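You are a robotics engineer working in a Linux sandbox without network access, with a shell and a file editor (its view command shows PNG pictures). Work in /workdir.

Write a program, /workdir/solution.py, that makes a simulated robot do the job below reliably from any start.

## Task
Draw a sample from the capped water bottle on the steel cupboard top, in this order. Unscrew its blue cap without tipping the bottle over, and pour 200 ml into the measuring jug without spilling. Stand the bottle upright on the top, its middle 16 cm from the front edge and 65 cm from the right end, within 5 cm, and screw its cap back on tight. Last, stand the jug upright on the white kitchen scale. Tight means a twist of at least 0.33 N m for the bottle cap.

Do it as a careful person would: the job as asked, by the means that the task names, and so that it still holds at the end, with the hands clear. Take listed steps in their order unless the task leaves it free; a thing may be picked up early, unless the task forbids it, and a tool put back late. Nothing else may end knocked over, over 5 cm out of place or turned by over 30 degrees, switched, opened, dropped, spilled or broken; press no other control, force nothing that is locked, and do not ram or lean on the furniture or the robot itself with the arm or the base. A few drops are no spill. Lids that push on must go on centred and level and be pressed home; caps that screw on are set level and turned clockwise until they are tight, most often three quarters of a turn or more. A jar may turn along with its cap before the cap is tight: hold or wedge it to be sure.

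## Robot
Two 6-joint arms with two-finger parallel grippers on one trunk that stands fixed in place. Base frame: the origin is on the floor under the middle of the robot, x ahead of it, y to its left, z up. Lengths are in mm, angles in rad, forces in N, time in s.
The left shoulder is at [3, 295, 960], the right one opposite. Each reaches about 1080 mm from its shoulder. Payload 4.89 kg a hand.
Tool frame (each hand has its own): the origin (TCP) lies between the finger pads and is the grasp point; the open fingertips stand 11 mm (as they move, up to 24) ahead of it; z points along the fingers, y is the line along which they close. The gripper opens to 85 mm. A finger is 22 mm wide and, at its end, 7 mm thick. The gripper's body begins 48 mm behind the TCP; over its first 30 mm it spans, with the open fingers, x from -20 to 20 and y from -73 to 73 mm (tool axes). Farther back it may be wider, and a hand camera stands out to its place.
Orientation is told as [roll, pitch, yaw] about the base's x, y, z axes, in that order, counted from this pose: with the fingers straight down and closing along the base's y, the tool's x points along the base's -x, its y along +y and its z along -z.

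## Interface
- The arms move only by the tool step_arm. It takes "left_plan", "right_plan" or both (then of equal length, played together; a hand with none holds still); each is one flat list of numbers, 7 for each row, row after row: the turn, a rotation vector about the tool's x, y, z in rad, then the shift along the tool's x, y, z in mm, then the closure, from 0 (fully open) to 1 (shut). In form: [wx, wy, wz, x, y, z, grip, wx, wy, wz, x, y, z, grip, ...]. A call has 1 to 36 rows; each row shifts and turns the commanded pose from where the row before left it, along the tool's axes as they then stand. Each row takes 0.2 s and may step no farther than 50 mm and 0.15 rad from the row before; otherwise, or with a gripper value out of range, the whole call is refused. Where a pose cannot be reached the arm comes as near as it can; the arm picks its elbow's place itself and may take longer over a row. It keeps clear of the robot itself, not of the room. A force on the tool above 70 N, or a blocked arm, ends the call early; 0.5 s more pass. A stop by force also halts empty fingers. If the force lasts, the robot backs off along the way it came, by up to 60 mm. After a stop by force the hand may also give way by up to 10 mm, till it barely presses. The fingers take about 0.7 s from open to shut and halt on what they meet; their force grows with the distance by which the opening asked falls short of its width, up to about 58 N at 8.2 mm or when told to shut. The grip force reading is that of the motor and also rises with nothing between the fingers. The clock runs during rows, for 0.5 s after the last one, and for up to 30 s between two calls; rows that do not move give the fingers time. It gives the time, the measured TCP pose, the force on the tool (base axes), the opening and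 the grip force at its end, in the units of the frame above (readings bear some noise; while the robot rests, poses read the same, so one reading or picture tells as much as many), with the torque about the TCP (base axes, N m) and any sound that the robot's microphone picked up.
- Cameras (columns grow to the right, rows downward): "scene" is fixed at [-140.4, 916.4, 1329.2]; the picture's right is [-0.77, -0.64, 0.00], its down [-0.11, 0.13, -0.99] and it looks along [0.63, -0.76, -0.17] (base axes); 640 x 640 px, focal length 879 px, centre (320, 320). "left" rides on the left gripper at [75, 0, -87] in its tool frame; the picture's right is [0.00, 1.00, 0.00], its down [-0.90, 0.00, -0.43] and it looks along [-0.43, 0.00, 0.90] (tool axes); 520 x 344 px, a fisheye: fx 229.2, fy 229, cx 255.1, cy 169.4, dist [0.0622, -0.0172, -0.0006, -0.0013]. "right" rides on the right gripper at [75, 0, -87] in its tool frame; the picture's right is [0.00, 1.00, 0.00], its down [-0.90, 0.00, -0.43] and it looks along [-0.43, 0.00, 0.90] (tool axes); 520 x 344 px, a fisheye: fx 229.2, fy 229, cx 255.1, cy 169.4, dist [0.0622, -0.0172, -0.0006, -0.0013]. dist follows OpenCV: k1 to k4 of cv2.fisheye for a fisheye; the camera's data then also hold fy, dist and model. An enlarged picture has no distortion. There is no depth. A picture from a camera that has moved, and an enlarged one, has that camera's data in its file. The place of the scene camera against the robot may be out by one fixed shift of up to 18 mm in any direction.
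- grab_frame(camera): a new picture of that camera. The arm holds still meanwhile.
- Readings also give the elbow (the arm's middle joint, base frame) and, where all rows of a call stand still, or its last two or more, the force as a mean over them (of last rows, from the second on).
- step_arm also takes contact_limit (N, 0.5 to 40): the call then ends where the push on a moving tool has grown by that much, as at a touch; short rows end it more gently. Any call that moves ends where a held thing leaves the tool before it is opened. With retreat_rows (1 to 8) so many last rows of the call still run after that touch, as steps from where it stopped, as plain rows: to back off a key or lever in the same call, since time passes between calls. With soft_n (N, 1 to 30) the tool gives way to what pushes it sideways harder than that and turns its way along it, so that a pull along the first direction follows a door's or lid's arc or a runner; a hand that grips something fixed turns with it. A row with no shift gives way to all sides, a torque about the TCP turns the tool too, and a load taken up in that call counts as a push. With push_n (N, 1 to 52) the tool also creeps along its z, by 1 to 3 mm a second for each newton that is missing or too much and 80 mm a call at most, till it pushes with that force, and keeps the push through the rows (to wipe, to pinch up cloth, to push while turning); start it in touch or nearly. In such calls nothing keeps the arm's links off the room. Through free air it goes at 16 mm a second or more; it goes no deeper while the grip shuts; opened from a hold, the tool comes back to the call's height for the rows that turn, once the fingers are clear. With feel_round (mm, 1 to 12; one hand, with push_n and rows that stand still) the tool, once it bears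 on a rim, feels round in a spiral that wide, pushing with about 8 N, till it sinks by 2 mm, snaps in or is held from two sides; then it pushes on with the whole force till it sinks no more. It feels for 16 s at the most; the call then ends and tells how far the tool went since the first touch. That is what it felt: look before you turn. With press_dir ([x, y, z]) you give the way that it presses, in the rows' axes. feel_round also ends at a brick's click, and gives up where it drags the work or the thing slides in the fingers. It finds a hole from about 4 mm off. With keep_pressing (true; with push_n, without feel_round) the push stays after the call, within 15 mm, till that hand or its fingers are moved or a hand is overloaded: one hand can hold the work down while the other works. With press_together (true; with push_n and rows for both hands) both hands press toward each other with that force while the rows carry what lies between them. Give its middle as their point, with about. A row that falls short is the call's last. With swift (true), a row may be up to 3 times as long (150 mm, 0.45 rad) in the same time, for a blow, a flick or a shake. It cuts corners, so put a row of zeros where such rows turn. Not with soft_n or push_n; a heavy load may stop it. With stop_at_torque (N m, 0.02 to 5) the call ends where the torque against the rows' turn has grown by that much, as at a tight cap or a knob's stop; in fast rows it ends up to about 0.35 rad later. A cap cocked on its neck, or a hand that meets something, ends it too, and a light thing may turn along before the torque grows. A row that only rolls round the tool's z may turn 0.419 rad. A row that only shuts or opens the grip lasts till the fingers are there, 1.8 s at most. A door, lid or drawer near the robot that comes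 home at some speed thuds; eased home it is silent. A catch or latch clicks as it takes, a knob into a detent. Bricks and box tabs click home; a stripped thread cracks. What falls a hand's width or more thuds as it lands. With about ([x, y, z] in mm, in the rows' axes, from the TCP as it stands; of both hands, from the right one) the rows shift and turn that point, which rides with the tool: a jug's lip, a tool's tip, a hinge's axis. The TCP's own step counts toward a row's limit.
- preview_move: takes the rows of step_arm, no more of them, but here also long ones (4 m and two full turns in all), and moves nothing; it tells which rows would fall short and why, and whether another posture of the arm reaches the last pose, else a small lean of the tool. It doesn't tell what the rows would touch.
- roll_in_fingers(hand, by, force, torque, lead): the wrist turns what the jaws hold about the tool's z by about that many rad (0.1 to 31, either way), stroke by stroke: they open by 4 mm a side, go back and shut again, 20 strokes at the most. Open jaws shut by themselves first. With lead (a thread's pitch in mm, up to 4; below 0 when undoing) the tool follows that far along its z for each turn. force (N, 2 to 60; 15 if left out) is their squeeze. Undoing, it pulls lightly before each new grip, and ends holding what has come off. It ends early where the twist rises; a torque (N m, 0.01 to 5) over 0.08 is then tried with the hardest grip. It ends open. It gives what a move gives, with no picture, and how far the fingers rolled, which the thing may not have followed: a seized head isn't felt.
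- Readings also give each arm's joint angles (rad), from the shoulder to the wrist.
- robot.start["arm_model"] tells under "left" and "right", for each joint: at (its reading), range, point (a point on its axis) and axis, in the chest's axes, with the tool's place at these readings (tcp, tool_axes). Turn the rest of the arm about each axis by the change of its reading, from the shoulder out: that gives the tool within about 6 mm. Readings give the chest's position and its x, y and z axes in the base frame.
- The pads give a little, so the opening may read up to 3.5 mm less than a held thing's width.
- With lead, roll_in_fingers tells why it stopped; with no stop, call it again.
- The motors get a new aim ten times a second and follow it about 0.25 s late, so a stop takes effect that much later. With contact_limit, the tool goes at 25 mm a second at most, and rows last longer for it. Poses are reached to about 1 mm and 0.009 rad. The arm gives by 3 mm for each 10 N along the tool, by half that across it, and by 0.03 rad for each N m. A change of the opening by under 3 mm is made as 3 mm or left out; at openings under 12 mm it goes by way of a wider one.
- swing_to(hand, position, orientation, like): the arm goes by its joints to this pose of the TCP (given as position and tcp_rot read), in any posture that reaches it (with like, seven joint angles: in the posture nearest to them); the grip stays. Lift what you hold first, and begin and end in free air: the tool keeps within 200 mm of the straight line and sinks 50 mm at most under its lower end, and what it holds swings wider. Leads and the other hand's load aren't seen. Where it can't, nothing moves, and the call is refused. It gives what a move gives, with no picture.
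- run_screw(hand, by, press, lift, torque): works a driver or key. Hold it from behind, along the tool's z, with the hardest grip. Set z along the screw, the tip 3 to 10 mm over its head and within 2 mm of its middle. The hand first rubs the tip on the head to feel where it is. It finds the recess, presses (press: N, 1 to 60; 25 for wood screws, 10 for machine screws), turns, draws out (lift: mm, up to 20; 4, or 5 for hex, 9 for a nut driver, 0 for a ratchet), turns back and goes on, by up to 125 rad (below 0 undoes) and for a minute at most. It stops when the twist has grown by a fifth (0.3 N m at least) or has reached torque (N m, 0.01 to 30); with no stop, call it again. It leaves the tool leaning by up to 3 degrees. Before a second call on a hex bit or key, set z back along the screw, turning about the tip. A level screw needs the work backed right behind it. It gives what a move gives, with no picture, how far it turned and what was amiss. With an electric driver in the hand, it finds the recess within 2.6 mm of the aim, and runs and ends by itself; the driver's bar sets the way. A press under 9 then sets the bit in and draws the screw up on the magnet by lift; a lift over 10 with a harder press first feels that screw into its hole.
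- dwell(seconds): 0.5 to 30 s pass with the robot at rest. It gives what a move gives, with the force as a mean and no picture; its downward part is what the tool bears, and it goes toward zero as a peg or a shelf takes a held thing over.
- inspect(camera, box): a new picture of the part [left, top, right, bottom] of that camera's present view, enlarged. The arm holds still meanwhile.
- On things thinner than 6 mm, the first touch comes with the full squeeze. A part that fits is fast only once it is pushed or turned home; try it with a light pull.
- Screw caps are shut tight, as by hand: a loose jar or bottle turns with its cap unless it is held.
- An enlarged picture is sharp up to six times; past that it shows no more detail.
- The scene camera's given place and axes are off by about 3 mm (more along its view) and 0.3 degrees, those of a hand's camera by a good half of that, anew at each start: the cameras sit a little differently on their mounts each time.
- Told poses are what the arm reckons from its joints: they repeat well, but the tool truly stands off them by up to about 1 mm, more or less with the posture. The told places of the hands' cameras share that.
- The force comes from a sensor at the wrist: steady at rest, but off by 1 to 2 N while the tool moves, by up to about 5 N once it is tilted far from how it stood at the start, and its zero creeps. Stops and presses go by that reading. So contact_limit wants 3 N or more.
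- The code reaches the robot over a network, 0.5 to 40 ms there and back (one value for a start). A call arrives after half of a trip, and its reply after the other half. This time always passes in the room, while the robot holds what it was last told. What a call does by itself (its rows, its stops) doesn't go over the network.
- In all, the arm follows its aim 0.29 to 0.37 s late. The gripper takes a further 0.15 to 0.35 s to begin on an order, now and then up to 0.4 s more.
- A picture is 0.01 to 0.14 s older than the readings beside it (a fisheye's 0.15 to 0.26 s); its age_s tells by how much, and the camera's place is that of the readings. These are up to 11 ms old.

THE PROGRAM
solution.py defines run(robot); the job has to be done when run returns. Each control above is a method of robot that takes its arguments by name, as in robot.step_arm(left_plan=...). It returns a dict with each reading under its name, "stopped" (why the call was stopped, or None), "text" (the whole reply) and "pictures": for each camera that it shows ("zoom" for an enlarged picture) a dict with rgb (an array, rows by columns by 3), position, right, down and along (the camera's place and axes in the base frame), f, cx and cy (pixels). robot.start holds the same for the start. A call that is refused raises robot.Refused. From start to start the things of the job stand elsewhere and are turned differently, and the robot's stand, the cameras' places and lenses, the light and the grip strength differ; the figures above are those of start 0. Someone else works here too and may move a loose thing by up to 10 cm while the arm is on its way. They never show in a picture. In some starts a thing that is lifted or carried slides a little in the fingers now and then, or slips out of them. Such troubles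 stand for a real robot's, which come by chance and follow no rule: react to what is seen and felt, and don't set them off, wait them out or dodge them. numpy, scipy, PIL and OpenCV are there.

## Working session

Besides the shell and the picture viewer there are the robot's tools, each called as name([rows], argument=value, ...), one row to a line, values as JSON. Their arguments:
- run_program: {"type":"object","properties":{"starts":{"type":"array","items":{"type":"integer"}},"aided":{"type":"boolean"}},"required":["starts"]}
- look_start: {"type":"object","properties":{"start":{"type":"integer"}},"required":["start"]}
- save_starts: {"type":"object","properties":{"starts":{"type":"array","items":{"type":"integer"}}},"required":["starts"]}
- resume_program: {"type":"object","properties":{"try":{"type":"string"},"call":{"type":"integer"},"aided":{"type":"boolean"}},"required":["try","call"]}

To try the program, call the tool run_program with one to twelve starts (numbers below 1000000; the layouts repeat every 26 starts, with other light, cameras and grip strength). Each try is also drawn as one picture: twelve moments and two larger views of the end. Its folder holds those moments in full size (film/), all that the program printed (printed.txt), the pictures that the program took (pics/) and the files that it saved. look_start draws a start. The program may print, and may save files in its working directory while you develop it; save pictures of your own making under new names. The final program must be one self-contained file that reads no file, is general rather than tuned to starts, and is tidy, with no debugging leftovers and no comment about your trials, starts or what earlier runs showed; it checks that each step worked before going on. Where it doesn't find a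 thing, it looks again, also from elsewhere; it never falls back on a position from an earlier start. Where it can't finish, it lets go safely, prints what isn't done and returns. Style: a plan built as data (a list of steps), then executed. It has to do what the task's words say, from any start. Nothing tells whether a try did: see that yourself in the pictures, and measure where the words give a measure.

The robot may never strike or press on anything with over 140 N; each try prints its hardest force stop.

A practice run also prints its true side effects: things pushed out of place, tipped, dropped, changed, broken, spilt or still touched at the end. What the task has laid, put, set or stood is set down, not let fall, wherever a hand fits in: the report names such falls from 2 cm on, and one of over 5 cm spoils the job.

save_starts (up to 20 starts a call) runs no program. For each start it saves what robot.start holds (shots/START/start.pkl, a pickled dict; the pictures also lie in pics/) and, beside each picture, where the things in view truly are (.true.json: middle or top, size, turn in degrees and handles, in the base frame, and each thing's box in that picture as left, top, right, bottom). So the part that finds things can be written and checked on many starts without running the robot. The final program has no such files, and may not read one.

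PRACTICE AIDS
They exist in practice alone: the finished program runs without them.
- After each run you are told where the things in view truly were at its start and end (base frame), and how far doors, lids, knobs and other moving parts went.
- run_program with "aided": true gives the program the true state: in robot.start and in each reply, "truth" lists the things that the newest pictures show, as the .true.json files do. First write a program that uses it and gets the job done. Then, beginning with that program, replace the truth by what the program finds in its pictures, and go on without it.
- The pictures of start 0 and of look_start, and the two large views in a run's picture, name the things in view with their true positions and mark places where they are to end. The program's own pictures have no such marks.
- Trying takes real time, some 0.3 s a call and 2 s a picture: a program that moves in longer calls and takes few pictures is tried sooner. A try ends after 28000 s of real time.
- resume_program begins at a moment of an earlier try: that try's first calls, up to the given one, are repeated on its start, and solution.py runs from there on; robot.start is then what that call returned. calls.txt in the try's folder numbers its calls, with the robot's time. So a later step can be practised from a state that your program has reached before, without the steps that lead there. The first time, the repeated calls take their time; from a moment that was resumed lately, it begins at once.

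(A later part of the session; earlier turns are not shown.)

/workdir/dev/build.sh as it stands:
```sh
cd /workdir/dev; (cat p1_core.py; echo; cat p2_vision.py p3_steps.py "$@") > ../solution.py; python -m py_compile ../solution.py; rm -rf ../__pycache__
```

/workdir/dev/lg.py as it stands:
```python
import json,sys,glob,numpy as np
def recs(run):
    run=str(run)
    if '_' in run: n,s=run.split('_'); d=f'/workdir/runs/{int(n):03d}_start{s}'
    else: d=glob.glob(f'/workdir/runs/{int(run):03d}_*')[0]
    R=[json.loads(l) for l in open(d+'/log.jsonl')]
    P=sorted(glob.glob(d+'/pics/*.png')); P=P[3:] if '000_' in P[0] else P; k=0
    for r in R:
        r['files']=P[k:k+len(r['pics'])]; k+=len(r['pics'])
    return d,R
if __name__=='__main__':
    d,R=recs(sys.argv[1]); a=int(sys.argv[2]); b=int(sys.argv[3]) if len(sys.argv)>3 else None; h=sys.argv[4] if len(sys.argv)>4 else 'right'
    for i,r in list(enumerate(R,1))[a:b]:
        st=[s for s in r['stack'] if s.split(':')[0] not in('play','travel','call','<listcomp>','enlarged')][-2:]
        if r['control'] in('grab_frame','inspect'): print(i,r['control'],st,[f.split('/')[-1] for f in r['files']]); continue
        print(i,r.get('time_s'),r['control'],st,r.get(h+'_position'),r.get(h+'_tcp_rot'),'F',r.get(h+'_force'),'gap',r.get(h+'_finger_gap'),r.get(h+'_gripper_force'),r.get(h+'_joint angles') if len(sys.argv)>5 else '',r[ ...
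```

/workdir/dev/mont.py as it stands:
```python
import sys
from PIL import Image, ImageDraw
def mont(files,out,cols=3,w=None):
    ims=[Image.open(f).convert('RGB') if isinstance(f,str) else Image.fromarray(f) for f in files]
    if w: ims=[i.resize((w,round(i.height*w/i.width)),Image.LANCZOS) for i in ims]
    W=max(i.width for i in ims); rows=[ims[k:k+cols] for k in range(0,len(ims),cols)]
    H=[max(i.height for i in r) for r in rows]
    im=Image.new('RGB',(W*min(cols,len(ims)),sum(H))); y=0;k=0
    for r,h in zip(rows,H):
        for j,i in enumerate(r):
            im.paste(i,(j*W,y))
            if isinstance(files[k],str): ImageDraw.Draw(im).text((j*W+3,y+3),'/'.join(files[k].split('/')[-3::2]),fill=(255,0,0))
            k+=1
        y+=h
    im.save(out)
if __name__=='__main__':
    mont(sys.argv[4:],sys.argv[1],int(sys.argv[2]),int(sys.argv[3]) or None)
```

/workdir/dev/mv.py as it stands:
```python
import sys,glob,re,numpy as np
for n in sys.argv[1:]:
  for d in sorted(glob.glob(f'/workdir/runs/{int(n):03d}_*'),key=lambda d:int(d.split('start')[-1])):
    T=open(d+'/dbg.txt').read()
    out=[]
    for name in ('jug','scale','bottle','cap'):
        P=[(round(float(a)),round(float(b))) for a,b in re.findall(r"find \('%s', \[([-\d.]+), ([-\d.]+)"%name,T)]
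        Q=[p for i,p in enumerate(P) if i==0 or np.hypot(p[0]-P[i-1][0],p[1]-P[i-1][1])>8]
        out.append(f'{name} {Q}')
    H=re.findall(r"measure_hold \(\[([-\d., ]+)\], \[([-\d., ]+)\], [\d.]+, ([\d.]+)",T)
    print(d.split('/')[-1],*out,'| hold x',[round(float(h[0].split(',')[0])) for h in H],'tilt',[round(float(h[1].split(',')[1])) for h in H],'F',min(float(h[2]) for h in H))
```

run_program(starts=[262,263,264,266,268,270,272,273,276,278,280,282])

```text
start 262: the program ran to its end; ended at 411 s after 171 calls; force stops 0; side effects: none; picture: runs/038_start262/film.png
truly, at the start (base frame, mm): capped water bottle middle [685.0, -37.0, 1017.0], turned 52.0 degrees; measuring jug middle [860.0, 20.0, 972.0], turned 18.0 degrees; packing cupboard top top [842.0, -50.0, 900.0], turned -90.0 degrees; kitchen scale pan top [665.0, 244.0, 918.0], turned 180.0 degrees; bottle cap middle [685.0, -37.0, 1130.0], turned 52.0 degrees
truly, at the end (base frame, mm): capped water bottle middle [703.0, -103.0, 1017.0], turned 41.0 degrees; measuring jug middle [693.0, 249.0, 990.0], turned 35.0 degrees; packing cupboard top top [842.0, -50.0, 900.0], turned -90.0 degrees; kitchen scale pan top [665.0, 244.0, 918.0], turned 180.0 degrees; kitchen scale middle [665.0, 262.0, 909.0], turned 180.0 degrees; kitchen scale tare button middle [610.0, 348.0, 919.0], slid to -0.0 (shut 0.0, open 2.0); bottle cap middle [703.0, -103.0, 1130.0], turned 27.0 degrees
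truly, parts that move: kitchen scale tare button slides from 0 (shut) to 2 (open) mm: -0 at the start, -0 to -0 on the way, -0 at the end
The jug holds 199 ml.
The cap bears 0.64 N m.
The job is done.

start 263: the program ran to its end; ended at 404 s after 177 calls; force stops 0; side effects: none; picture: runs/038_start263/film.png
truly, at the start (base frame, mm): capped water bottle middle [713.0, -94.0, 1017.0], turned 28.0 degrees; measuring jug middle [894.0, 23.0, 972.0], turned 99.0 degrees; packing cupboard top top [842.0, -100.0, 900.0], turned -90.0 degrees; kitchen scale pan top [665.0, 194.0, 918.0], turned 180.0 degrees; bottle cap middle [713.0, -94.0, 1130.0], turned 28.0 degrees
truly, at the end (base frame, mm): capped water bottle middle [708.0, -152.0, 1017.0], turned 29.0 degrees; measuring jug middle [662.0, 209.0, 990.0], turned 126.0 degrees; packing cupboard top top [842.0, -100.0, 900.0], turned -90.0 degrees; kitchen scale pan top [665.0, 194.0, 918.0], turned -180.0 degrees; kitchen scale tare button middle [610.0, 298.0, 919.0], slid to -0.0 (shut 0.0, open 2.0); kitchen scale middle [665.0, 212.0, 909.0], turned -180.0 degrees; bottle cap middle [708.0, -152.0, 1130.0], turned 21.0 degrees; sponge middle [688.0, 500.0, 916.0]
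truly, parts that move: kitchen scale tare button slides from 0 (shut) to 2 (open) mm: -0 at the start, -0 to -0 on the way, -0 at the end; descaler spray trigger turns from 0 (shut) to 20 (open) degrees: -0 at the start, -0 to -0 on the way, -0 at the end
The jug holds 198 ml.
The cap bears 0.57 N m.
The job is done.

start 264: the program ran to its end; ended at 395 s after 172 calls; force stops 0; side effects: none; picture: runs/038_start264/film.png
truly, at the start (base frame, mm): capped water bottle middle [696.0, -94.0, 1017.0], turned 64.0 degrees; measuring jug middle [861.0, -14.0, 972.0], turned -14.0 degrees; packing cupboard top top [842.0, -100.0, 900.0], turned -90.0 degrees; kitchen scale pan top [665.0, 194.0, 918.0], turned 180.0 degrees; bottle cap middle [696.0, -94.0, 1130.0], turned 64.0 degrees; kitchen scale tare button middle [610.0, 298.0, 919.0], slid to -0.0 (shut 0.0, open 2.0); kitchen scale middle [665.0, 212.0, 909.0], turned 180.0 degrees
truly, at the end (base frame, mm): capped water bottle middle [707.0, -150.0, 1017.0], turned 77.0 degrees; measuring jug middle [684.0, 195.0, 990.0], turned -6.0 degrees; packing cupboard top top [842.0, -100.0, 900.0], turned -90.0 degrees; kitchen scale pan top [665.0, 194.0, 918.0], turned 180.0 degrees; kitchen scale tare button middle [610.0, 298.0, 919.0], slid to -0.0 (shut 0.0, open 2.0); kitchen scale middle [665.0, 212.0, 909.0], turned 180.0 degrees; bottle cap middle [707.0, -150.0, 1130.0], turned 63.0 degrees; sponge middle [688.0, 500.0, 916.0]
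truly, parts that move: kitchen scale tare button slides from 0 (shut) to 2 (open) mm: -0 at the start, -0 to -0 on the way, -0 at the end
The jug holds 200 ml.
The cap bears 0.66 N m.
The job is done.

start 266: the program ran to its end; ended at 402 s after 175 calls; force stops 0; side effects: none; picture: runs/038_start266/film.png
truly, at the start (base frame, mm): capped water bottle middle [732.0, -70.0, 1017.0], turned 45.0 degrees; measuring jug middle [982.0, 50.0, 972.0], turned 5.0 degrees; packing cupboard top top [842.0, -100.0, 900.0], turned -90.0 degrees; kitchen scale pan top [665.0, 194.0, 918.0], turned 180.0 degrees; kitchen scale tare button middle [610.0, 298.0, 919.0], slid to -0.0 (shut 0.0, open 2.0); bottle cap middle [732.0, -70.0, 1130.0], turned 45.0 degrees; kitchen scale middle [665.0, 212.0, 909.0], turned 180.0 degrees
truly, at the end (base frame, mm): capped water bottle middle [706.0, -154.0, 1017.0], turned 41.0 degrees; measuring jug middle [686.0, 200.0, 990.0], turned 18.0 degrees; packing cupboard top top [842.0, -100.0, 900.0], turned -90.0 degrees; kitchen scale pan top [665.0, 194.0, 918.0], turned -180.0 degrees; kitchen scale tare button middle [610.0, 298.0, 919.0], slid to -0.0 (shut 0.0, open 2.0); kitchen scale middle [665.0, 212.0, 909.0], turned -180.0 degrees; bottle cap middle [706.0, -154.0, 1130.0], turned 36.0 degrees; sponge middle [688.0, 500.0, 916.0]
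truly, parts that move: kitchen scale tare button slides from 0 (shut) to 2 (open) mm: -0 at the start, -0 to -0 on the way, -0 at the end; descaler spray trigger turns from 0 (shut) to 20 (open) degrees: -0 at the start, -0 to -0 on the way, -0 at the end
The jug holds 201 ml.
The cap bears 0.61 N m.
The job is done.

start 268: the program ran to its end; ended at 391 s after 163 calls; force stops 0; side effects: none; picture: runs/038_start268/film.png
truly, at the start (base frame, mm): capped water bottle middle [718.0, -115.0, 1017.0], turned -15.0 degrees; measuring jug middle [886.0, -66.0, 972.0], turned -115.0 degrees; packing cupboard top top [842.0, -150.0, 900.0], turned -90.0 degrees; kitchen scale pan top [665.0, 144.0, 918.0], turned 180.0 degrees; bottle cap middle [718.0, -115.0, 1130.0], turned -15.0 degrees; kitchen scale tare button middle [610.0, 248.0, 919.0], slid to -0.0 (shut 0.0, open 2.0)
truly, at the end (base frame, mm): capped water bottle middle [703.0, -205.0, 1017.0], turned -33.0 degrees; measuring jug middle [672.0, 128.0, 990.0], turned -64.0 degrees; kitchen scale pan top [665.0, 144.0, 918.0], turned 180.0 degrees; kitchen scale tare button middle [610.0, 248.0, 919.0], slid to -0.0 (shut 0.0, open 2.0); kitchen scale middle [665.0, 162.0, 909.0], turned 180.0 degrees; bottle cap middle [703.0, -205.0, 1130.0], turned -32.0 degrees; sponge middle [688.0, 450.0, 916.0]
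truly, parts that move: kitchen scale tare button slides from 0 (shut) to 2 (open) mm: -0 at the start, -0 to -0 on the way, -0 at the end
The jug holds 203 ml.
The cap bears 0.60 N m.
The job is done.

start 270: the program ran to its end; ended at 422 s after 174 calls; force stops 0; side effects: none; picture: runs/038_start270/film.png
truly, at the start (base frame, mm): capped water bottle middle [700.0, -30.0, 1017.0], turned -180.0 degrees; measuring jug middle [872.0, 24.0, 972.0], turned 23.0 degrees; packing cupboard top top [842.0, -50.0, 900.0], turned -90.0 degrees; kitchen scale pan top [665.0, 244.0, 918.0], turned 180.0 degrees; bottle cap middle [700.0, -30.0, 1130.0], turned -180.0 degrees
truly, at the end (base frame, mm): capped water bottle middle [709.0, -107.0, 1017.0], turned 176.0 degrees; measuring jug middle [684.0, 256.0, 990.0], turned 31.0 degrees; packing cupboard top top [842.0, -50.0, 900.0], turned -90.0 degrees; kitchen scale pan top [665.0, 244.0, 918.0], turned -180.0 degrees; kitchen scale middle [665.0, 262.0, 909.0], turned -180.0 degrees; kitchen scale tare button middle [610.0, 348.0, 919.0], slid to -0.0 (shut 0.0, open 2.0); bottle cap middle [709.0, -107.0, 1130.0], turned 159.0 degrees
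truly, parts that move: kitchen scale tare button slides from 0 (shut) to 2 (open) mm: -0 at the start, -0 to -0 on the way, -0 at the end; descaler spray trigger turns from 0 (shut) to 20 (open) degrees: -0 at the start, -0 to -0 on the way, -0 at the end
The jug holds 199 ml.
The cap bears 0.63 N m.
The job is done.

start 272: the program ran to its end; ended at 416 s after 177 calls; force stops 0; side effects: none; picture: runs/038_start272/film.png
truly, at the start (base frame, mm): capped water bottle middle [739.0, -71.0, 1017.0], turned 140.0 degrees; measuring jug middle [963.0, -11.0, 972.0], turned 17.0 degrees; packing cupboard top top [842.0, -100.0, 900.0], turned -90.0 degrees; kitchen scale pan top [665.0, 194.0, 918.0], turned 180.0 degrees; kitchen scale tare button middle [610.0, 298.0, 919.0], slid to -0.0 (shut 0.0, open 2.0); kitchen scale middle [665.0, 212.0, 909.0], turned 180.0 degrees; bottle cap middle [739.0, -71.0, 1130.0], turned 140.0 degrees
truly, at the end (base frame, mm): capped water bottle middle [712.0, -154.0, 1017.0], turned 150.0 degrees; measuring jug middle [687.0, 199.0, 990.0], turned 30.0 degrees; packing cupboard top top [842.0, -100.0, 900.0], turned -90.0 degrees; kitchen scale pan top [665.0, 194.0, 918.0], turned 180.0 degrees; kitchen scale tare button middle [610.0, 298.0, 919.0], slid to -0.0 (shut 0.0, open 2.0); kitchen scale middle [665.0, 212.0, 909.0], turned 180.0 degrees; bottle cap middle [712.0, -154.0, 1130.0], turned 135.0 degrees; sponge middle [688.0, 500.0, 916.0]
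truly, parts that move: kitchen scale tare button slides from 0 (shut) to 2 (open) mm: -0 at the start, -0 to -0 on the way, -0 at the end
The jug holds 205 ml.
The cap bears 0.65 N m.
The job is done.

start 273: the program ran to its end; ended at 403 s after 174 calls; force stops 0; side effects: none; picture: runs/038_start273/film.png
truly, at the start (base frame, mm): capped water bottle middle [748.0, -96.0, 1017.0], turned -165.0 degrees; measuring jug middle [785.0, 70.0, 972.0], turned 180.0 degrees; kitchen scale pan top [665.0, 194.0, 918.0], turned 180.0 degrees; bottle cap middle [748.0, -96.0, 1130.0], turned -165.0 degrees
truly, at the end (base frame, mm): capped water bottle middle [705.0, -148.0, 1017.0], turned 170.0 degrees; measuring jug middle [652.0, 195.0, 990.0], turned -175.0 degrees; packing cupboard top top [842.0, -100.0, 900.0], turned -90.0 degrees; kitchen scale pan top [665.0, 194.0, 918.0], turned 180.0 degrees; kitchen scale tare button middle [610.0, 298.0, 919.0], slid to -0.0 (shut 0.0, open 2.0); kitchen scale middle [665.0, 212.0, 909.0], turned 180.0 degrees; bottle cap middle [705.0, -148.0, 1130.0], turned 177.0 degrees; sponge middle [688.0, 500.0, 916.0]
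truly, parts that move: kitchen scale tare button slides from 0 (shut) to 2 (open) mm: -0 at the start, -0 to -0 on the way, -0 at the end; descaler spray trigger turns from 0 (shut) to 20 (open) degrees: -0 at the start, -0 to -0 on the way, -0 at the end
The jug holds 197 ml.
The cap bears 0.74 N m.
The job is done.

start 276: the program ran to its end; ended at 428 s after 180 calls; force stops 0; side effects: none; picture: runs/038_start276/film.png
truly, at the start (base frame, mm): capped water bottle middle [765.0, -88.0, 1017.0], turned -141.0 degrees; measuring jug middle [1016.0, -9.0, 972.0], turned 76.0 degrees; packing cupboard top top [842.0, -100.0, 900.0], turned -90.0 degrees; kitchen scale pan top [665.0, 194.0, 918.0], turned 180.0 degrees
truly, at the end (base frame, mm): capped water bottle middle [707.0, -156.0, 1017.0], turned -138.0 degrees; measuring jug middle [655.0, 191.0, 990.0], turned 121.0 degrees; packing cupboard top top [842.0, -100.0, 900.0], turned -90.0 degrees; kitchen scale pan top [665.0, 194.0, 918.0], turned 180.0 degrees; kitchen scale tare button middle [610.0, 298.0, 919.0], slid to -0.0 (shut 0.0, open 2.0); kitchen scale middle [665.0, 212.0, 909.0], turned 180.0 degrees; bottle cap middle [707.0, -156.0, 1130.0], turned -157.0 degrees; sponge middle [688.0, 500.0, 916.0]
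truly, parts that move: kitchen scale tare button slides from 0 (shut) to 2 (open) mm: -0 at the start, -0 to -0 on the way, -0 at the end
The jug holds 204 ml.
The cap bears 0.62 N m.
The job is done.

start 278: the program ran to its end; ended at 602 s after 279 calls; force stops 0; side effects: none; picture: runs/038_start278/film.png
truly, at the start (base frame, mm): capped water bottle middle [750.0, -77.0, 1017.0], turned -136.0 degrees; measuring jug middle [785.0, 70.0, 972.0], turned 180.0 degrees; packing cupboard top top [842.0, -100.0, 900.0], turned -90.0 degrees; kitchen scale pan top [665.0, 194.0, 918.0], turned 180.0 degrees; bottle cap middle [750.0, -77.0, 1130.0], turned -136.0 degrees; kitchen scale tare button middle [610.0, 298.0, 919.0], slid to -0.0 (shut 0.0, open 2.0); kitchen scale middle [665.0, 212.0, 909.0], turned 180.0 degrees
truly, at the end (base frame, mm): capped water bottle middle [700.0, -149.0, 1017.0], turned -176.0 degrees; measuring jug middle [652.0, 194.0, 990.0], turned -175.0 degrees; packing cupboard top top [842.0, -100.0, 900.0], turned -90.0 degrees; kitchen scale pan top [665.0, 194.0, 918.0], turned 180.0 degrees; kitchen scale tare button middle [610.0, 298.0, 919.0], slid to -0.0 (shut 0.0, open 2.0); kitchen scale middle [665.0, 212.0, 909.0], turned 180.0 degrees; bottle cap middle [700.0, -149.0, 1130.0], turned 41.0 degrees; sponge middle [688.0, 500.0, 916.0]
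truly, parts that move: kitchen scale tare button slides from 0 (shut) to 2 (open) mm: -0 at the start, -0 to -0 on the way, -0 at the end; descaler spray trigger turns from 0 (shut) to 20 (open) degrees: -0 at the start, -0 to -0 on the way, -0 at the end
Trouble while trying to lay the cap aside: a held thing has slipped.
The jug holds 201 ml.
The cap bears 0.65 N m.
The job is done.

start 280: the program ran to its end; ended at 423 s after 183 calls; force stops 0; side effects: none; picture: runs/038_start280/film.png
truly, at the start (base frame, mm): capped water bottle middle [766.0, -103.0, 1017.0], turned -36.0 degrees; measuring jug middle [1003.0, 36.0, 972.0], turned -95.0 degrees; packing cupboard top top [842.0, -100.0, 900.0], turned -90.0 degrees; kitchen scale pan top [665.0, 194.0, 918.0], turned 180.0 degrees
truly, at the end (base frame, mm): capped water bottle middle [698.0, -146.0, 1017.0], turned -32.0 degrees; measuring jug middle [669.0, 176.0, 990.0], turned -59.0 degrees; packing cupboard top top [842.0, -100.0, 900.0], turned -90.0 degrees; kitchen scale pan top [665.0, 194.0, 918.0], turned 180.0 degrees; kitchen scale tare button middle [610.0, 298.0, 919.0], slid to -0.0 (shut 0.0, open 2.0); kitchen scale middle [665.0, 212.0, 909.0], turned 180.0 degrees; bottle cap middle [698.0, -146.0, 1130.0], turned -42.0 degrees; sponge middle [688.0, 500.0, 916.0]
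truly, parts that move: kitchen scale tare button slides from 0 (shut) to 2 (open) mm: -0 at the start, -0 to -0 on the way, -0 at the end; descaler spray trigger turns from 0 (shut) to 20 (open) degrees: -0 at the start, -0 to -0 on the way, -0 at the end
The jug holds 204 ml.
The cap bears 0.70 N m.
The job is done.

start 282: the program ran to its end; ended at 405 s after 166 calls; force stops 0; side effects: none; picture: runs/038_start282/film.png
truly, at the start (base frame, mm): capped water bottle middle [743.0, -148.0, 1017.0], turned 6.0 degrees; measuring jug middle [925.0, -45.0, 972.0], turned -133.0 degrees; packing cupboard top top [892.0, -150.0, 900.0], turned -90.0 degrees; kitchen scale pan top [715.0, 144.0, 918.0], turned 180.0 degrees
truly, at the end (base frame, mm): capped water bottle middle [761.0, -205.0, 1017.0], turned 5.0 degrees; measuring jug middle [707.0, 143.0, 990.0], turned -163.0 degrees; packing cupboard top top [892.0, -150.0, 900.0], turned -90.0 degrees; kitchen scale pan top [715.0, 144.0, 918.0], turned 180.0 degrees; kitchen scale tare button middle [660.0, 248.0, 919.0], slid to -0.0 (shut 0.0, open 2.0); kitchen scale middle [715.0, 162.0, 909.0], turned 180.0 degrees; bottle cap middle [761.0, -205.0, 1130.0], turned 5.0 degrees; sponge middle [738.0, 450.0, 916.0]
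truly, parts that move: kitchen scale tare button slides from 0 (shut) to 2 (open) mm: -0 at the start, -0 to -0 on the way, -0 at the end; descaler spray trigger turns from 0 (shut) to 20 (open) degrees: -0 at the start, -0 to -0 on the way, -0 at the end
The jug holds 194 ml.
The cap bears 0.72 N m.
The job is done.
```

```bash
cd /workdir/dev; python rep.py 38 | cut -c1-140; sed -n '/lay the cap aside/,/== pour/p' ../runs/038_start278/dbg.txt | grep -v "fit (" | cut -c1-150; python lg.py 38_278 40 70 right | cut -c1-300 | grep -i "thud\|left the tool\|roll_in"; python mv.py 38 | cut -c1-200
```

```text
038_start262 V0 408 105.2/116 176.1/178 179.0/202 190.5/202 194.3/202 199.1/-160
038_start263 V0 498 122.1/117 179.0/170 182.8/199 199.1/199 198.2/-70
038_start264 V0 486 115.5/123 165.6/174 190.5/216 204.9/216 200.1/-82
038_start266 V0 522 99.6/111 157.0/181 178.0/228 179.9/228 182.8/228 195.3/228 201.1/-46
038_start268 V0 544 113.6/119 157.0/174 187.6/220 193.4/220 203.0/-25
038_start270 V0 423 114.6/114 166.5/170 180.9/204 191.4/204 192.4/204 199.1/-145
038_start272 V0 397 114.6/118 164.6/171 179.0/215 185.7/215 188.5/215 201.1/215 204.9/-172
038_start273 V0 460 113.6/115 172.3/172 186.6/205 190.5/205 196.2/205 197.2/-108
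038_start276 V0 432 93.1/112 163.7/190 190.5/239 194.3/239 204.0/-136
038_start278 V0 473 111.8/108 157.0/165 180.9/210 176.1/211 189.5/211 191.4/211 198.2/211 201.1/-95
038_start280 V0 398 114.6/111 163.7/167 180.9/211 191.4/211 194.3/211 204.0/-170
038_start282 V0 404 103.4/117 173.2/184 184.7/216 193.4/216 194.3/-164
== lay the cap aside 130.1 call 59
Trouble while trying to lay the cap aside: a held thing has slipped.
    find ('bottle', [717.3, -78.3, 900.0])
    measure_hold ([-2.1, 0.7, 2.8], [-0.0, 0.6], 46.4, 25.5)
    find_cap_on_neck (None, [-0.8, -1.3, -0.0])
    find ('cap', [790.0, -255.9, 900.0])
    feel ('right', False, [785.5, -256.3, 933.4])
    feel ('right', True, [768.3, -264.4, 926.7])
    find ('cap', [762.0, -251.9, 900.0])
    feel ('right', False, [766.2, -256.6, 925.4])
    feel ('right', True, [782.3, -259.7, 925.5])
    find ('bottle', [717.7, -77.9, 900.0])
    measure_hold ([-1.5, 0.1, -6.0], [0.0, 0.5], 46.7, 33.8)
== pour 200 ml into the jug 333.6 call 160
57 126.9 roll_in_fingers ['roll_cap:1361', '_count:1725'] [719.7, -78.8, 1154.8] [-0.002, -0.012, 2.922] F [-0.5, 0.2, -0.4] gap 31.4 53.0  ['fingers rolled: -8.901', 'strokes: 4', 'stopped: it has come off its thread and is still held']
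62 141.1 step_arm ['move:414', '_count:1725'] [782.1, -259.4, 938.2] [0.005, 0.002, 0.048] F [-0.1, 0.2, 1.0] gap 26.2 0.1  ['stopped in row 16 (right hand): the held thing left the tool; the commanded pose is now the measured one']
038_start262 jug [(846, 16), (684, 242)] scale [(664, 243)] bottle [(682, -39), (703, -102)] cap [(776, -209)] | hold x [2, 2, 2, 1, 2, 2] tilt [0, 1, 2, 1, 0, 1] F 16.3
038_start263 jug [(896, 12), (672, 200)] scale [(663, 195)] bottle [(712, -93), (708, -150)] cap [(785, -257)] | hold x [1, 2, 3, 3, 3, 2] tilt [0, 1, 2, 1, 1, 1] F 24.4
038_start264 jug [(848, -11), (675, 198)] scale [(664, 193)] bottle [(696, -97), (707, -149)] cap [(785, -257)] | hold x [0, 0, 0, 0, 0, 1] tilt [0, 1, 1, 0, -1, 1] F 27.1
038_start266 jug [(970, 49), (673, 198)] scale [(665, 191)] bottle [(733, -71), (707, -154)] cap [(782, -264)] | hold x [0, 0, 0, 0, 0, 0] tilt [1, 1, 2, 0, 1, 1] F 30.6
038_start268 jug [(891, -52), (668, 143)] scale [(663, 145)] bottle [(714, -117), (704, -204)] cap [(782, -312)] | hold x [2, 1, 1, 1, 1, 2] tilt [0, 0, 1, 1, 1, 1] F 24.5
038_start270 jug [(865, 22), (677, 251)] scale [(672, 248)] bottle [(704, -31), (713, -106)] cap [(781, -212)] | hold x [2, 3, 2, 2, 3, 2] tilt [0, 1, 1, 2, 1, 1] F 28.3
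038_start272 jug [(956, -13), (677, 191)] scale [(668, 194)] bottle [(741, -72), (713, -153)] cap [(784, -263)] | hold x [0, 1, 0, 0, 1, 1] tilt [0, 1, 1, 0, -1, 1] F 25.2
038_start273 jug [(798, 71), (666, 197)] scale [(661, 193)] bottle [(747, -96), (704, -146)] cap [(782, -253)] | hold x [0, 2, 1, 1, 0, 0] tilt [0, 0, -2, -4, -7, 1] F 24.3
038_start276 jug [(1013, -24), (663, 180)] scale [(662, 191), (656, 183)] bottle [(760, -91), (705, -155)] cap [(782, -267)] | hold x [0, 0, 0, 0, 0, 1, 1, 1, 0] tilt [0, 0, 0, 0, 0, 1, 0, 1, 1] F 23.
038_start278 jug [(799, 73), (665, 196)] scale [(662, 193)] bottle [(747, -79), (717, -78), (699, -148)] cap [(790, -256), (762, -252), (782, -256)] | hold x [-2, -2, -2, -2, -2, -2, -2, -2, -1, -1, -
038_start280 jug [(1000, 49), (660, 189)] scale [(658, 192)] bottle [(761, -103), (698, -145)] cap [(777, -250)] | hold x [-3, -3, -3, -2, -2, -2, -2, -2, -2] tilt [0, 0, 0, 0, 1, 1, 1, 0, 0] F 23.1
038_start282 jug [(939, -30), (722, 149)] scale [(717, 147)] bottle [(744, -147), (762, -205)] cap [(819, -315)] | hold x [2, 2, 2, 3, 1, 2] tilt [0, 1, 1, 1, -1, 0] F 25.8
```

View /tmp/a.png

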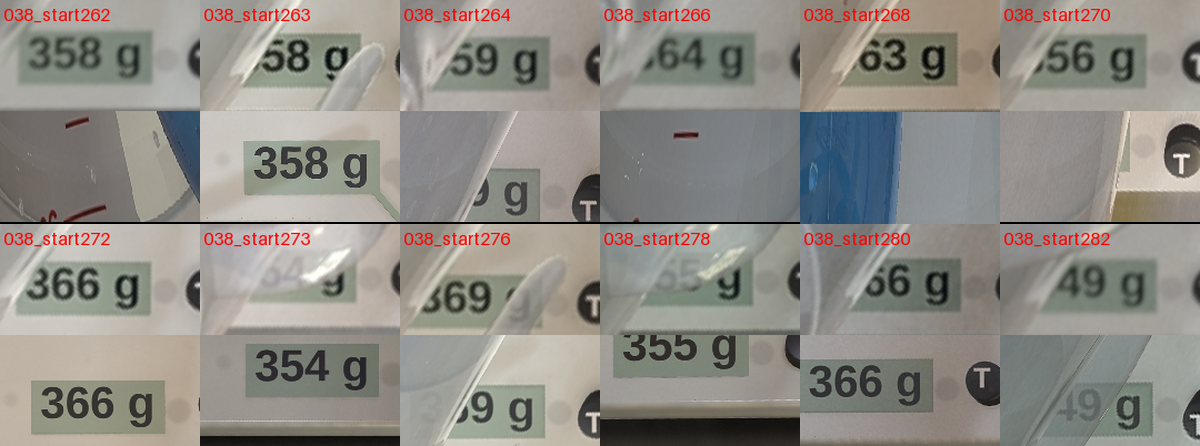

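```bash
cd /workdir/dev; grep "measure_hold\|==" ../runs/038_start262/dbg.txt | cut -c1-120; python lg.py 38_262 20 110 left | grep "step_arm\|roll" | sed 's/.*step_arm//; s/\[[-0-9., ]*\] \[[-0-9., ]*\] F//' | awk '{print $1,$(NF-3),$(NF-2),$(NF-1)}' | tr -d "[',:" | tr '\n' ';' | cut -c1-2500; echo; sh build.sh; python chk.py | tail -3; wc -l ../solution.py; grep -n -i "open(\|debug\|trial\|start\|truth\|TODO\|print(" ../solution.py; grep -n "#" ../solution.py | grep -v -- "-----"
```

```text
== find the things on the top 0.0 call 0
== take hold of the bottle 22.1 call 18
    measure_hold ([1.7, -1.8, 1.8], [-0.2, 0.5], 49.1, 25.4)
== bring the bottle within the right hand's reach 44.3 call 32
== unscrew the cap 44.3 call 32
== lay the cap aside 113.2 call 44
== pour 200 ml into the jug 134.6 call 53
    measure_hold ([2.1, -1.9, 1.1], [0.0, 1.2], 49.1, 25.1)
    measure_hold ([1.8, -1.5, 1.7], [0.3, 1.7], 49.1, 25.1)
    measure_hold ([0.9, -0.7, 1.7], [-0.2, 1.1], 49.1, 24.9)
== stand the bottle on its place 221.1 call 85
    measure_hold ([2.2, -0.9, -1.9], [0.5, 0.3], 48.7, 16.3)
    measure_hold ([1.9, -1.8, 2.4], [-0.1, 0.9], 46.8, 32.9)
== set the cap on the bottle 240.6 call 96
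== screw the cap tight 293.5 call 123
== let go of the bottle 347.3 call 136
== take hold of the jug 367.4 call 145
== stand the jug on the scale 385.1 call 156
== clear the hands 405.0 call 167
look_from1059 gap 85.3 0.1;move414 gap 85.3 0.0;move414 gap 85.3 0.1;move414 gap 85.3 0.1;move414 gap 85.3 0.0;move414 gap 85.3 0.0;set_jaws381 gap 49.1 25.4;set_jaws381 gap 49.1 25.6;move414 gap 49.1 25.2;move414 gap 49.1 25.2;move414 gap 49.1 24.9;move414 gap 49.1 25.5;move414 gap 49.1 24.9;move414 gap 49.1 25.3;42 and is still;set_jaws381 gap 49.1 25.1;move414 gap 49.1 25.6;move414 gap 49.1 25.1;move414 gap 49.1 25.4;move414 gap 49.1 25.2;feel426 as the tool;set_jaws381 gap 49.1 25.0;move414 gap 49.1 25.3;raise_right1119 gap 49.1 25.5;raise_right1120 gap 49.1 24.7;look_from1059 gap 49.1 24.6;move414 gap 49.1 25.3;move414 gap 49.1 25.1;move414 gap 49.1 24.9;move414 gap 49.1 25.1;look_from1059 gap 49.1 24.8;move414 gap 49.1 25.4;move414 gap 49.1 25.3;move414 gap 49.1 26.1;move414 gap 49.1 24.9;move414 gap 49.1 25.7;move414 gap 49.1 25.5;move414 gap 49.1 25.0;move414 gap 49.1 24.9;move414 gap 49.1 25.1;move414 gap 48.7 22.5;move414 gap 48.7 22.3;move414 gap 48.7 16.3;move414 gap 48.7 16.3;move414 gap 48.7 16.4;feel426 as the tool;set_jaws381 gap 70.3 0.1;move414 gap 70.3 0.0;set_jaws381 gap 48.3 15.0;set_jaws381 gap 46.8 32.9;set_jaws381 gap 46.8 33.2;move414 gap 46.8 32.8;move414 gap 46.8 32.3;move414 gap 46.8 32.5;move414 gap 46.8 32.4;set_jaws381 gap 46.8 32.8;look_from1059 gap 46.8 32.7;look_from1059 gap 46.8 32.4;look_from1059 gap 46.8 32.5;

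undefined []
unused []
long []
1670 ../solution.py
333:        self.readings = dict(robot.start)
1322:        print(f"The jug holds {self.poured:.0f} ml.")
1526:        print(f"The cap bears {twist:.2f} N m.")
1647:            print(f"Trouble while clearing the hands: {trouble}.")
1658:            print(f"Trouble while trying to {step.what}: {trouble}.")
1670:    print(f"Not done: {'; '.join(not_done)}." if not_done else "The job is done.")
29:BOTTLE_PROFILE = np.array([  # height, outer radius
851:RIM_GRIP_DEPTHS = {70: 8.0, 55: 8.0, 45: 7.0, 36: 4.5, 28: 2.0}  # by the dip of the fingers
1055:    # looking
1095:    # moving the empty hands
1133:    # the bottle
1263:    # pouring
1328:    # the cap
1530:    # the jug
1585:    # ending, in order or after trouble
```

run_program(starts=[1007,2412,3333,4871,5150,6604,17029,28461,90210,123456,654321,777001])

```text
start 1007: the program ran to its end; ended at 407 s after 168 calls; force stops 0; side effects: none; picture: runs/039_start1007/film.png
truly, at the start (base frame, mm): capped water bottle middle [700.0, -30.0, 1017.0], turned 180.0 degrees; measuring jug middle [856.0, 34.0, 972.0], turned -117.0 degrees; packing cupboard top top [842.0, -50.0, 900.0], turned -90.0 degrees; kitchen scale pan top [665.0, 244.0, 918.0], turned 180.0 degrees; bottle cap middle [700.0, -30.0, 1130.0], turned 180.0 degrees; kitchen scale tare button middle [610.0, 348.0, 919.0], slid to -0.0 (shut 0.0, open 2.0); kitchen scale middle [665.0, 262.0, 909.0], turned 180.0 degrees
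truly, at the end (base frame, mm): capped water bottle middle [706.0, -102.0, 1017.0], turned -174.0 degrees; measuring jug middle [656.0, 244.0, 990.0], turned -169.0 degrees; packing cupboard top top [842.0, -50.0, 900.0], turned -90.0 degrees; kitchen scale pan top [665.0, 244.0, 918.0], turned 180.0 degrees; kitchen scale middle [665.0, 262.0, 909.0], turned 180.0 degrees; kitchen scale tare button middle [610.0, 348.0, 919.0], slid to -0.0 (shut 0.0, open 2.0); bottle cap middle [706.0, -102.0, 1130.0], turned 168.0 degrees
truly, parts that move: kitchen scale tare button slides from 0 (shut) to 2 (open) mm: -0 at the start, -0 to -0 on the way, -0 at the end; descaler spray trigger turns from 0 (shut) to 20 (open) degrees: -0 at the start, -0 to -0 on the way, -0 at the end
The jug holds 200 ml.
The cap bears 0.65 N m.
The job is done.

start 2412: the program ran to its end; ended at 408 s after 180 calls; force stops 0; side effects: none; picture: runs/039_start2412/film.png
truly, at the start (base frame, mm): capped water bottle middle [766.0, -103.0, 1017.0], turned -36.0 degrees; measuring jug middle [1003.0, 36.0, 972.0], turned -95.0 degrees; packing cupboard top top [842.0, -100.0, 900.0], turned -90.0 degrees; kitchen scale pan top [665.0, 194.0, 918.0], turned 180.0 degrees; bottle cap middle [766.0, -103.0, 1130.0], turned -36.0 degrees
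truly, at the end (base frame, mm): capped water bottle middle [704.0, -151.0, 1017.0], turned -30.0 degrees; measuring jug middle [675.0, 175.0, 990.0], turned -62.0 degrees; packing cupboard top top [842.0, -100.0, 900.0], turned -90.0 degrees; kitchen scale pan top [665.0, 194.0, 918.0], turned 180.0 degrees; kitchen scale tare button middle [610.0, 298.0, 919.0], slid to -0.0 (shut 0.0, open 2.0); kitchen scale middle [665.0, 212.0, 909.0], turned 180.0 degrees; bottle cap middle [704.0, -151.0, 1130.0], turned -39.0 degrees; sponge middle [688.0, 500.0, 916.0]
truly, parts that move: kitchen scale tare button slides from 0 (shut) to 2 (open) mm: -0 at the start, -0 to -0 on the way, -0 at the end; descaler spray trigger turns from 0 (shut) to 20 (open) degrees: -0 at the start, -0 to -0 on the way, -0 at the end
The jug holds 195 ml.
The cap bears 0.61 N m.
The job is done.

start 3333: the program ran to its end; ended at 411 s after 174 calls; force stops 0; side effects: none; picture: runs/039_start3333/film.png
truly, at the start (base frame, mm): capped water bottle middle [724.0, -130.0, 1017.0], turned -92.0 degrees; measuring jug middle [956.0, -29.0, 972.0], turned -154.0 degrees; packing cupboard top top [842.0, -150.0, 900.0], turned -90.0 degrees; kitchen scale pan top [665.0, 144.0, 918.0], turned 180.0 degrees; bottle cap middle [724.0, -130.0, 1130.0], turned -92.0 degrees
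truly, at the end (base frame, mm): capped water bottle middle [704.0, -203.0, 1017.0], turned -102.0 degrees; measuring jug middle [656.0, 145.0, 990.0], turned -166.0 degrees; packing cupboard top top [842.0, -150.0, 900.0], turned -90.0 degrees; kitchen scale pan top [665.0, 144.0, 918.0], turned 180.0 degrees; kitchen scale tare button middle [610.0, 248.0, 919.0], slid to -0.0 (shut 0.0, open 2.0); kitchen scale middle [665.0, 162.0, 909.0], turned 180.0 degrees; bottle cap middle [704.0, -203.0, 1130.0], turned -94.0 degrees; sponge middle [688.0, 450.0, 916.0]
truly, parts that move: kitchen scale tare button slides from 0 (shut) to 2 (open) mm: -0 at the start, -0 to -0 on the way, -0 at the end; descaler spray trigger turns from 0 (shut) to 20 (open) degrees: -0 at the start, -0 to -0 on the way, -0 at the end
The jug holds 204 ml.
The cap bears 0.61 N m.
The job is done.

start 4871: the program ran to its end; ended at 400 s after 173 calls; force stops 0; side effects: none; picture: runs/039_start4871/film.png
truly, at the start (base frame, mm): capped water bottle middle [685.0, -69.0, 1017.0], turned -26.0 degrees; measuring jug middle [785.0, 70.0, 972.0], turned 180.0 degrees; packing cupboard top top [842.0, -100.0, 900.0], turned -90.0 degrees; kitchen scale pan top [665.0, 194.0, 918.0], turned 180.0 degrees; bottle cap middle [685.0, -69.0, 1130.0], turned -26.0 degrees
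truly, at the end (base frame, mm): capped water bottle middle [711.0, -152.0, 1017.0], turned -32.0 degrees; measuring jug middle [656.0, 195.0, 990.0], turned -172.0 degrees; packing cupboard top top [842.0, -100.0, 900.0], turned -90.0 degrees; kitchen scale pan top [665.0, 194.0, 918.0], turned 180.0 degrees; kitchen scale middle [665.0, 212.0, 909.0], turned 180.0 degrees; bottle cap middle [711.0, -152.0, 1130.0], turned -42.0 degrees; sponge middle [688.0, 500.0, 916.0]
truly, parts that move: kitchen scale tare button slides from 0 (shut) to 2 (open) mm: -0 at the start, -0 to -0 on the way, -0 at the end; descaler spray trigger turns from 0 (shut) to 20 (open) degrees: -0 at the start, -0 to -0 on the way, -0 at the end
The jug holds 196 ml.
The cap bears 0.64 N m.
The job is done.

start 5150: the program ran to its end; ended at 405 s after 171 calls; force stops 0; side effects: none; picture: runs/039_start5150/film.png
truly, at the start (base frame, mm): capped water bottle middle [685.0, -37.0, 1017.0], turned 52.0 degrees; measuring jug middle [860.0, 21.0, 972.0], turned 18.0 degrees; packing cupboard top top [842.0, -50.0, 900.0], turned -90.0 degrees; kitchen scale pan top [665.0, 244.0, 918.0], turned 180.0 degrees; bottle cap middle [685.0, -37.0, 1130.0], turned 52.0 degrees
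truly, at the end (base frame, mm): capped water bottle middle [699.0, -96.0, 1017.0], turned 40.0 degrees; measuring jug middle [681.0, 254.0, 990.0], turned 26.0 degrees; packing cupboard top top [842.0, -50.0, 900.0], turned -90.0 degrees; kitchen scale pan top [665.0, 244.0, 918.0], turned -180.0 degrees; kitchen scale middle [665.0, 262.0, 909.0], turned -180.0 degrees; kitchen scale tare button middle [610.0, 348.0, 919.0], slid to -0.0 (shut 0.0, open 2.0); bottle cap middle [699.0, -96.0, 1130.0], turned 38.0 degrees
truly, parts that move: kitchen scale tare button slides from 0 (shut) to 2 (open) mm: -0 at the start, -0 to -0 on the way, -0 at the end
The jug holds 202 ml.
The cap bears 0.65 N m.
The job is done.

start 6604: the program ran to its end; ended at 403 s after 170 calls; force stops 0; side effects: none; picture: runs/039_start6604/film.png
truly, at the start (base frame, mm): capped water bottle middle [752.0, -81.0, 1017.0], turned -72.0 degrees; measuring jug middle [996.0, 27.0, 972.0], turned -178.0 degrees; packing cupboard top top [842.0, -100.0, 900.0], turned -90.0 degrees; kitchen scale pan top [665.0, 194.0, 918.0], turned 180.0 degrees; bottle cap middle [752.0, -81.0, 1130.0], turned -72.0 degrees; kitchen scale tare button middle [610.0, 298.0, 919.0], slid to -0.0 (shut 0.0, open 2.0); kitchen scale middle [665.0, 212.0, 909.0], turned 180.0 degrees
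truly, at the end (base frame, mm): capped water bottle middle [706.0, -150.0, 1017.0], turned -80.0 degrees; measuring jug middle [648.0, 197.0, 990.0], turned 175.0 degrees; packing cupboard top top [842.0, -100.0, 900.0], turned -90.0 degrees; kitchen scale pan top [665.0, 194.0, 918.0], turned 180.0 degrees; kitchen scale tare button middle [610.0, 298.0, 919.0], slid to -0.0 (shut 0.0, open 2.0); kitchen scale middle [665.0, 212.0, 909.0], turned 180.0 degrees; bottle cap middle [706.0, -150.0, 1130.0], turned -87.0 degrees; sponge middle [688.0, 500.0, 916.0]
truly, parts that move: kitchen scale tare button slides from 0 (shut) to 2 (open) mm: -0 at the start, -0 to -0 on the way, -0 at the end; descaler spray trigger turns from 0 (shut) to 20 (open) degrees: -0 at the start, -0 to -0 on the way, -0 at the end
The jug holds 195 ml.
The cap bears 0.63 N m.
The job is done.

start 17029: the program ran to its end; ended at 396 s after 173 calls; force stops 0; side effects: none; picture: runs/039_start17029/film.png
truly, at the start (base frame, mm): capped water bottle middle [694.0, -115.0, 1017.0], turned -149.0 degrees; measuring jug middle [932.0, -6.0, 972.0], turned 11.0 degrees; packing cupboard top top [842.0, -150.0, 900.0], turned -90.0 degrees; kitchen scale pan top [665.0, 144.0, 918.0], turned 180.0 degrees; bottle cap middle [694.0, -115.0, 1130.0], turned -149.0 degrees
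truly, at the end (base frame, mm): capped water bottle middle [700.0, -200.0, 1017.0], turned -151.0 degrees; measuring jug middle [679.0, 151.0, 990.0], turned 16.0 degrees; packing cupboard top top [842.0, -150.0, 900.0], turned -90.0 degrees; kitchen scale pan top [665.0, 144.0, 918.0], turned 180.0 degrees; kitchen scale tare button middle [610.0, 248.0, 919.0], slid to -0.0 (shut 0.0, open 2.0); kitchen scale middle [665.0, 162.0, 909.0], turned 180.0 degrees; bottle cap middle [700.0, -200.0, 1130.0], turned -161.0 degrees; sponge middle [688.0, 450.0, 916.0]
truly, parts that move: kitchen scale tare button slides from 0 (shut) to 2 (open) mm: -0 at the start, -0 to -0 on the way, -0 at the end; descaler spray trigger turns from 0 (shut) to 20 (open) degrees: -0 at the start, -0 to -0 on the way, -0 at the end
The jug holds 196 ml.
The cap bears 0.59 N m.
The job is done.

start 28461: the program ran to its end; ended at 416 s after 178 calls; force stops 0; side effects: none; picture: runs/039_start28461/film.png
truly, at the start (base frame, mm): capped water bottle middle [760.0, -67.0, 1017.0], turned 129.0 degrees; measuring jug middle [903.0, -39.0, 972.0], turned -93.0 degrees; packing cupboard top top [842.0, -100.0, 900.0], turned -90.0 degrees; kitchen scale pan top [665.0, 194.0, 918.0], turned 180.0 degrees
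truly, at the end (base frame, mm): capped water bottle middle [702.0, -148.0, 1017.0], turned 109.0 degrees; measuring jug middle [674.0, 177.0, 990.0], turned -60.0 degrees; packing cupboard top top [842.0, -100.0, 900.0], turned -90.0 degrees; kitchen scale pan top [665.0, 194.0, 918.0], turned 180.0 degrees; kitchen scale tare button middle [610.0, 298.0, 919.0], slid to -0.0 (shut 0.0, open 2.0); kitchen scale middle [665.0, 212.0, 909.0], turned 180.0 degrees; bottle cap middle [702.0, -148.0, 1130.0], turned 109.0 degrees; sponge middle [688.0, 500.0, 916.0]
truly, parts that move: kitchen scale tare button slides from 0 (shut) to 2 (open) mm: -0 at the start, -0 to -0 on the way, -0 at the end
The jug holds 193 ml.
The cap bears 0.62 N m.
The job is done.

start 90210: the program ran to its end; ended at 414 s after 178 calls; force stops 0; side effects: none; picture: runs/039_start90210/film.png
truly, at the start (base frame, mm): capped water bottle middle [765.0, -88.0, 1017.0], turned -141.0 degrees; measuring jug middle [1016.0, -9.0, 972.0], turned 76.0 degrees; packing cupboard top top [842.0, -100.0, 900.0], turned -90.0 degrees; kitchen scale pan top [665.0, 194.0, 918.0], turned 180.0 degrees; bottle cap middle [765.0, -88.0, 1130.0], turned -141.0 degrees
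truly, at the end (base frame, mm): capped water bottle middle [704.0, -149.0, 1017.0], turned -138.0 degrees; measuring jug middle [655.0, 201.0, 990.0], turned 124.0 degrees; packing cupboard top top [842.0, -100.0, 900.0], turned -90.0 degrees; kitchen scale pan top [665.0, 194.0, 918.0], turned 180.0 degrees; kitchen scale tare button middle [610.0, 298.0, 919.0], slid to -0.0 (shut 0.0, open 2.0); kitchen scale middle [665.0, 212.0, 909.0], turned 180.0 degrees; bottle cap middle [704.0, -149.0, 1130.0], turned -144.0 degrees; sponge middle [688.0, 500.0, 916.0]
truly, parts that move: kitchen scale tare button slides from 0 (shut) to 2 (open) mm: -0 at the start, -0 to -0 on the way, -0 at the end
The jug holds 207 ml.
The cap bears 0.58 N m.
The job is done.

start 123456: the program ran to its end; ended at 394 s after 167 calls; force stops 0; side effects: none; picture: runs/039_start123456/film.png
truly, at the start (base frame, mm): capped water bottle middle [718.0, -115.0, 1017.0], turned -15.0 degrees; measuring jug middle [886.0, -67.0, 972.0], turned -115.0 degrees; packing cupboard top top [842.0, -150.0, 900.0], turned -90.0 degrees; kitchen scale pan top [665.0, 144.0, 918.0], turned 180.0 degrees; bottle cap middle [718.0, -115.0, 1130.0], turned -15.0 degrees
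truly, at the end (base frame, mm): capped water bottle middle [706.0, -206.0, 1017.0], turned -31.0 degrees; measuring jug middle [672.0, 125.0, 990.0], turned -63.0 degrees; packing cupboard top top [842.0, -150.0, 900.0], turned -90.0 degrees; kitchen scale pan top [665.0, 144.0, 918.0], turned 180.0 degrees; kitchen scale tare button middle [610.0, 248.0, 919.0], slid to -0.0 (shut 0.0, open 2.0); kitchen scale middle [665.0, 162.0, 909.0], turned 180.0 degrees; bottle cap middle [706.0, -206.0, 1130.0], turned -32.0 degrees; sponge middle [688.0, 450.0, 916.0]
truly, parts that move: kitchen scale tare button slides from 0 (shut) to 2 (open) mm: -0 at the start, -0 to -0 on the way, -0 at the end
The jug holds 200 ml.
The cap bears 0.63 N m.
The job is done.

start 654321: the program ran to its end; ended at 393 s after 170 calls; force stops 0; side effects: none; picture: runs/039_start654321/film.png
truly, at the start (base frame, mm): capped water bottle middle [724.0, -130.0, 1017.0], turned -92.0 degrees; measuring jug middle [956.0, -28.0, 972.0], turned -154.0 degrees; packing cupboard top top [842.0, -150.0, 900.0], turned -90.0 degrees; kitchen scale pan top [665.0, 144.0, 918.0], turned -180.0 degrees; bottle cap middle [724.0, -130.0, 1130.0], turned -92.0 degrees
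truly, at the end (base frame, mm): capped water bottle middle [707.0, -203.0, 1017.0], turned -102.0 degrees; measuring jug middle [655.0, 144.0, 990.0], turned -166.0 degrees; packing cupboard top top [842.0, -150.0, 900.0], turned -90.0 degrees; kitchen scale pan top [665.0, 144.0, 918.0], turned -180.0 degrees; kitchen scale tare button middle [610.0, 248.0, 919.0], slid to -0.0 (shut 0.0, open 2.0); kitchen scale middle [665.0, 162.0, 909.0], turned -180.0 degrees; bottle cap middle [707.0, -203.0, 1130.0], turned -98.0 degrees; sponge middle [688.0, 450.0, 916.0]
truly, parts that move: kitchen scale tare button slides from 0 (shut) to 2 (open) mm: -0 at the start, -0 to -0 on the way, -0 at the end; descaler spray trigger turns from 0 (shut) to 20 (open) degrees: -0 at the start, -0 to -0 on the way, -0 at the end
The jug holds 205 ml.
The cap bears 0.70 N m.
The job is done.

start 777001: the program ran to its end; ended at 415 s after 191 calls; force stops 0; side effects: none; picture: runs/039_start777001/film.png
truly, at the start (base frame, mm): capped water bottle middle [760.0, -67.0, 1017.0], turned 129.0 degrees; measuring jug middle [903.0, -39.0, 972.0], turned -93.0 degrees; packing cupboard top top [842.0, -100.0, 900.0], turned -90.0 degrees; kitchen scale pan top [665.0, 194.0, 918.0], turned 180.0 degrees; kitchen scale tare button middle [610.0, 298.0, 919.0], slid to -0.0 (shut 0.0, open 2.0); bottle cap middle [760.0, -67.0, 1130.0], turned 129.0 degrees
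truly, at the end (base frame, mm): capped water bottle middle [707.0, -154.0, 1017.0], turned 115.0 degrees; measuring jug middle [673.0, 179.0, 990.0], turned -60.0 degrees; packing cupboard top top [842.0, -100.0, 900.0], turned -90.0 degrees; kitchen scale pan top [665.0, 194.0, 918.0], turned 180.0 degrees; kitchen scale tare button middle [610.0, 298.0, 919.0], slid to -0.0 (shut 0.0, open 2.0); kitchen scale middle [665.0, 212.0, 909.0], turned 180.0 degrees; bottle cap middle [707.0, -154.0, 1130.0], turned 94.0 degrees; sponge middle [688.0, 500.0, 916.0]
truly, parts that move: kitchen scale tare button slides from 0 (shut) to 2 (open) mm: -0 at the start, -0 to -0 on the way, -0 at the end
The jug holds 198 ml.
The cap bears 0.62 N m.
The job is done.
```

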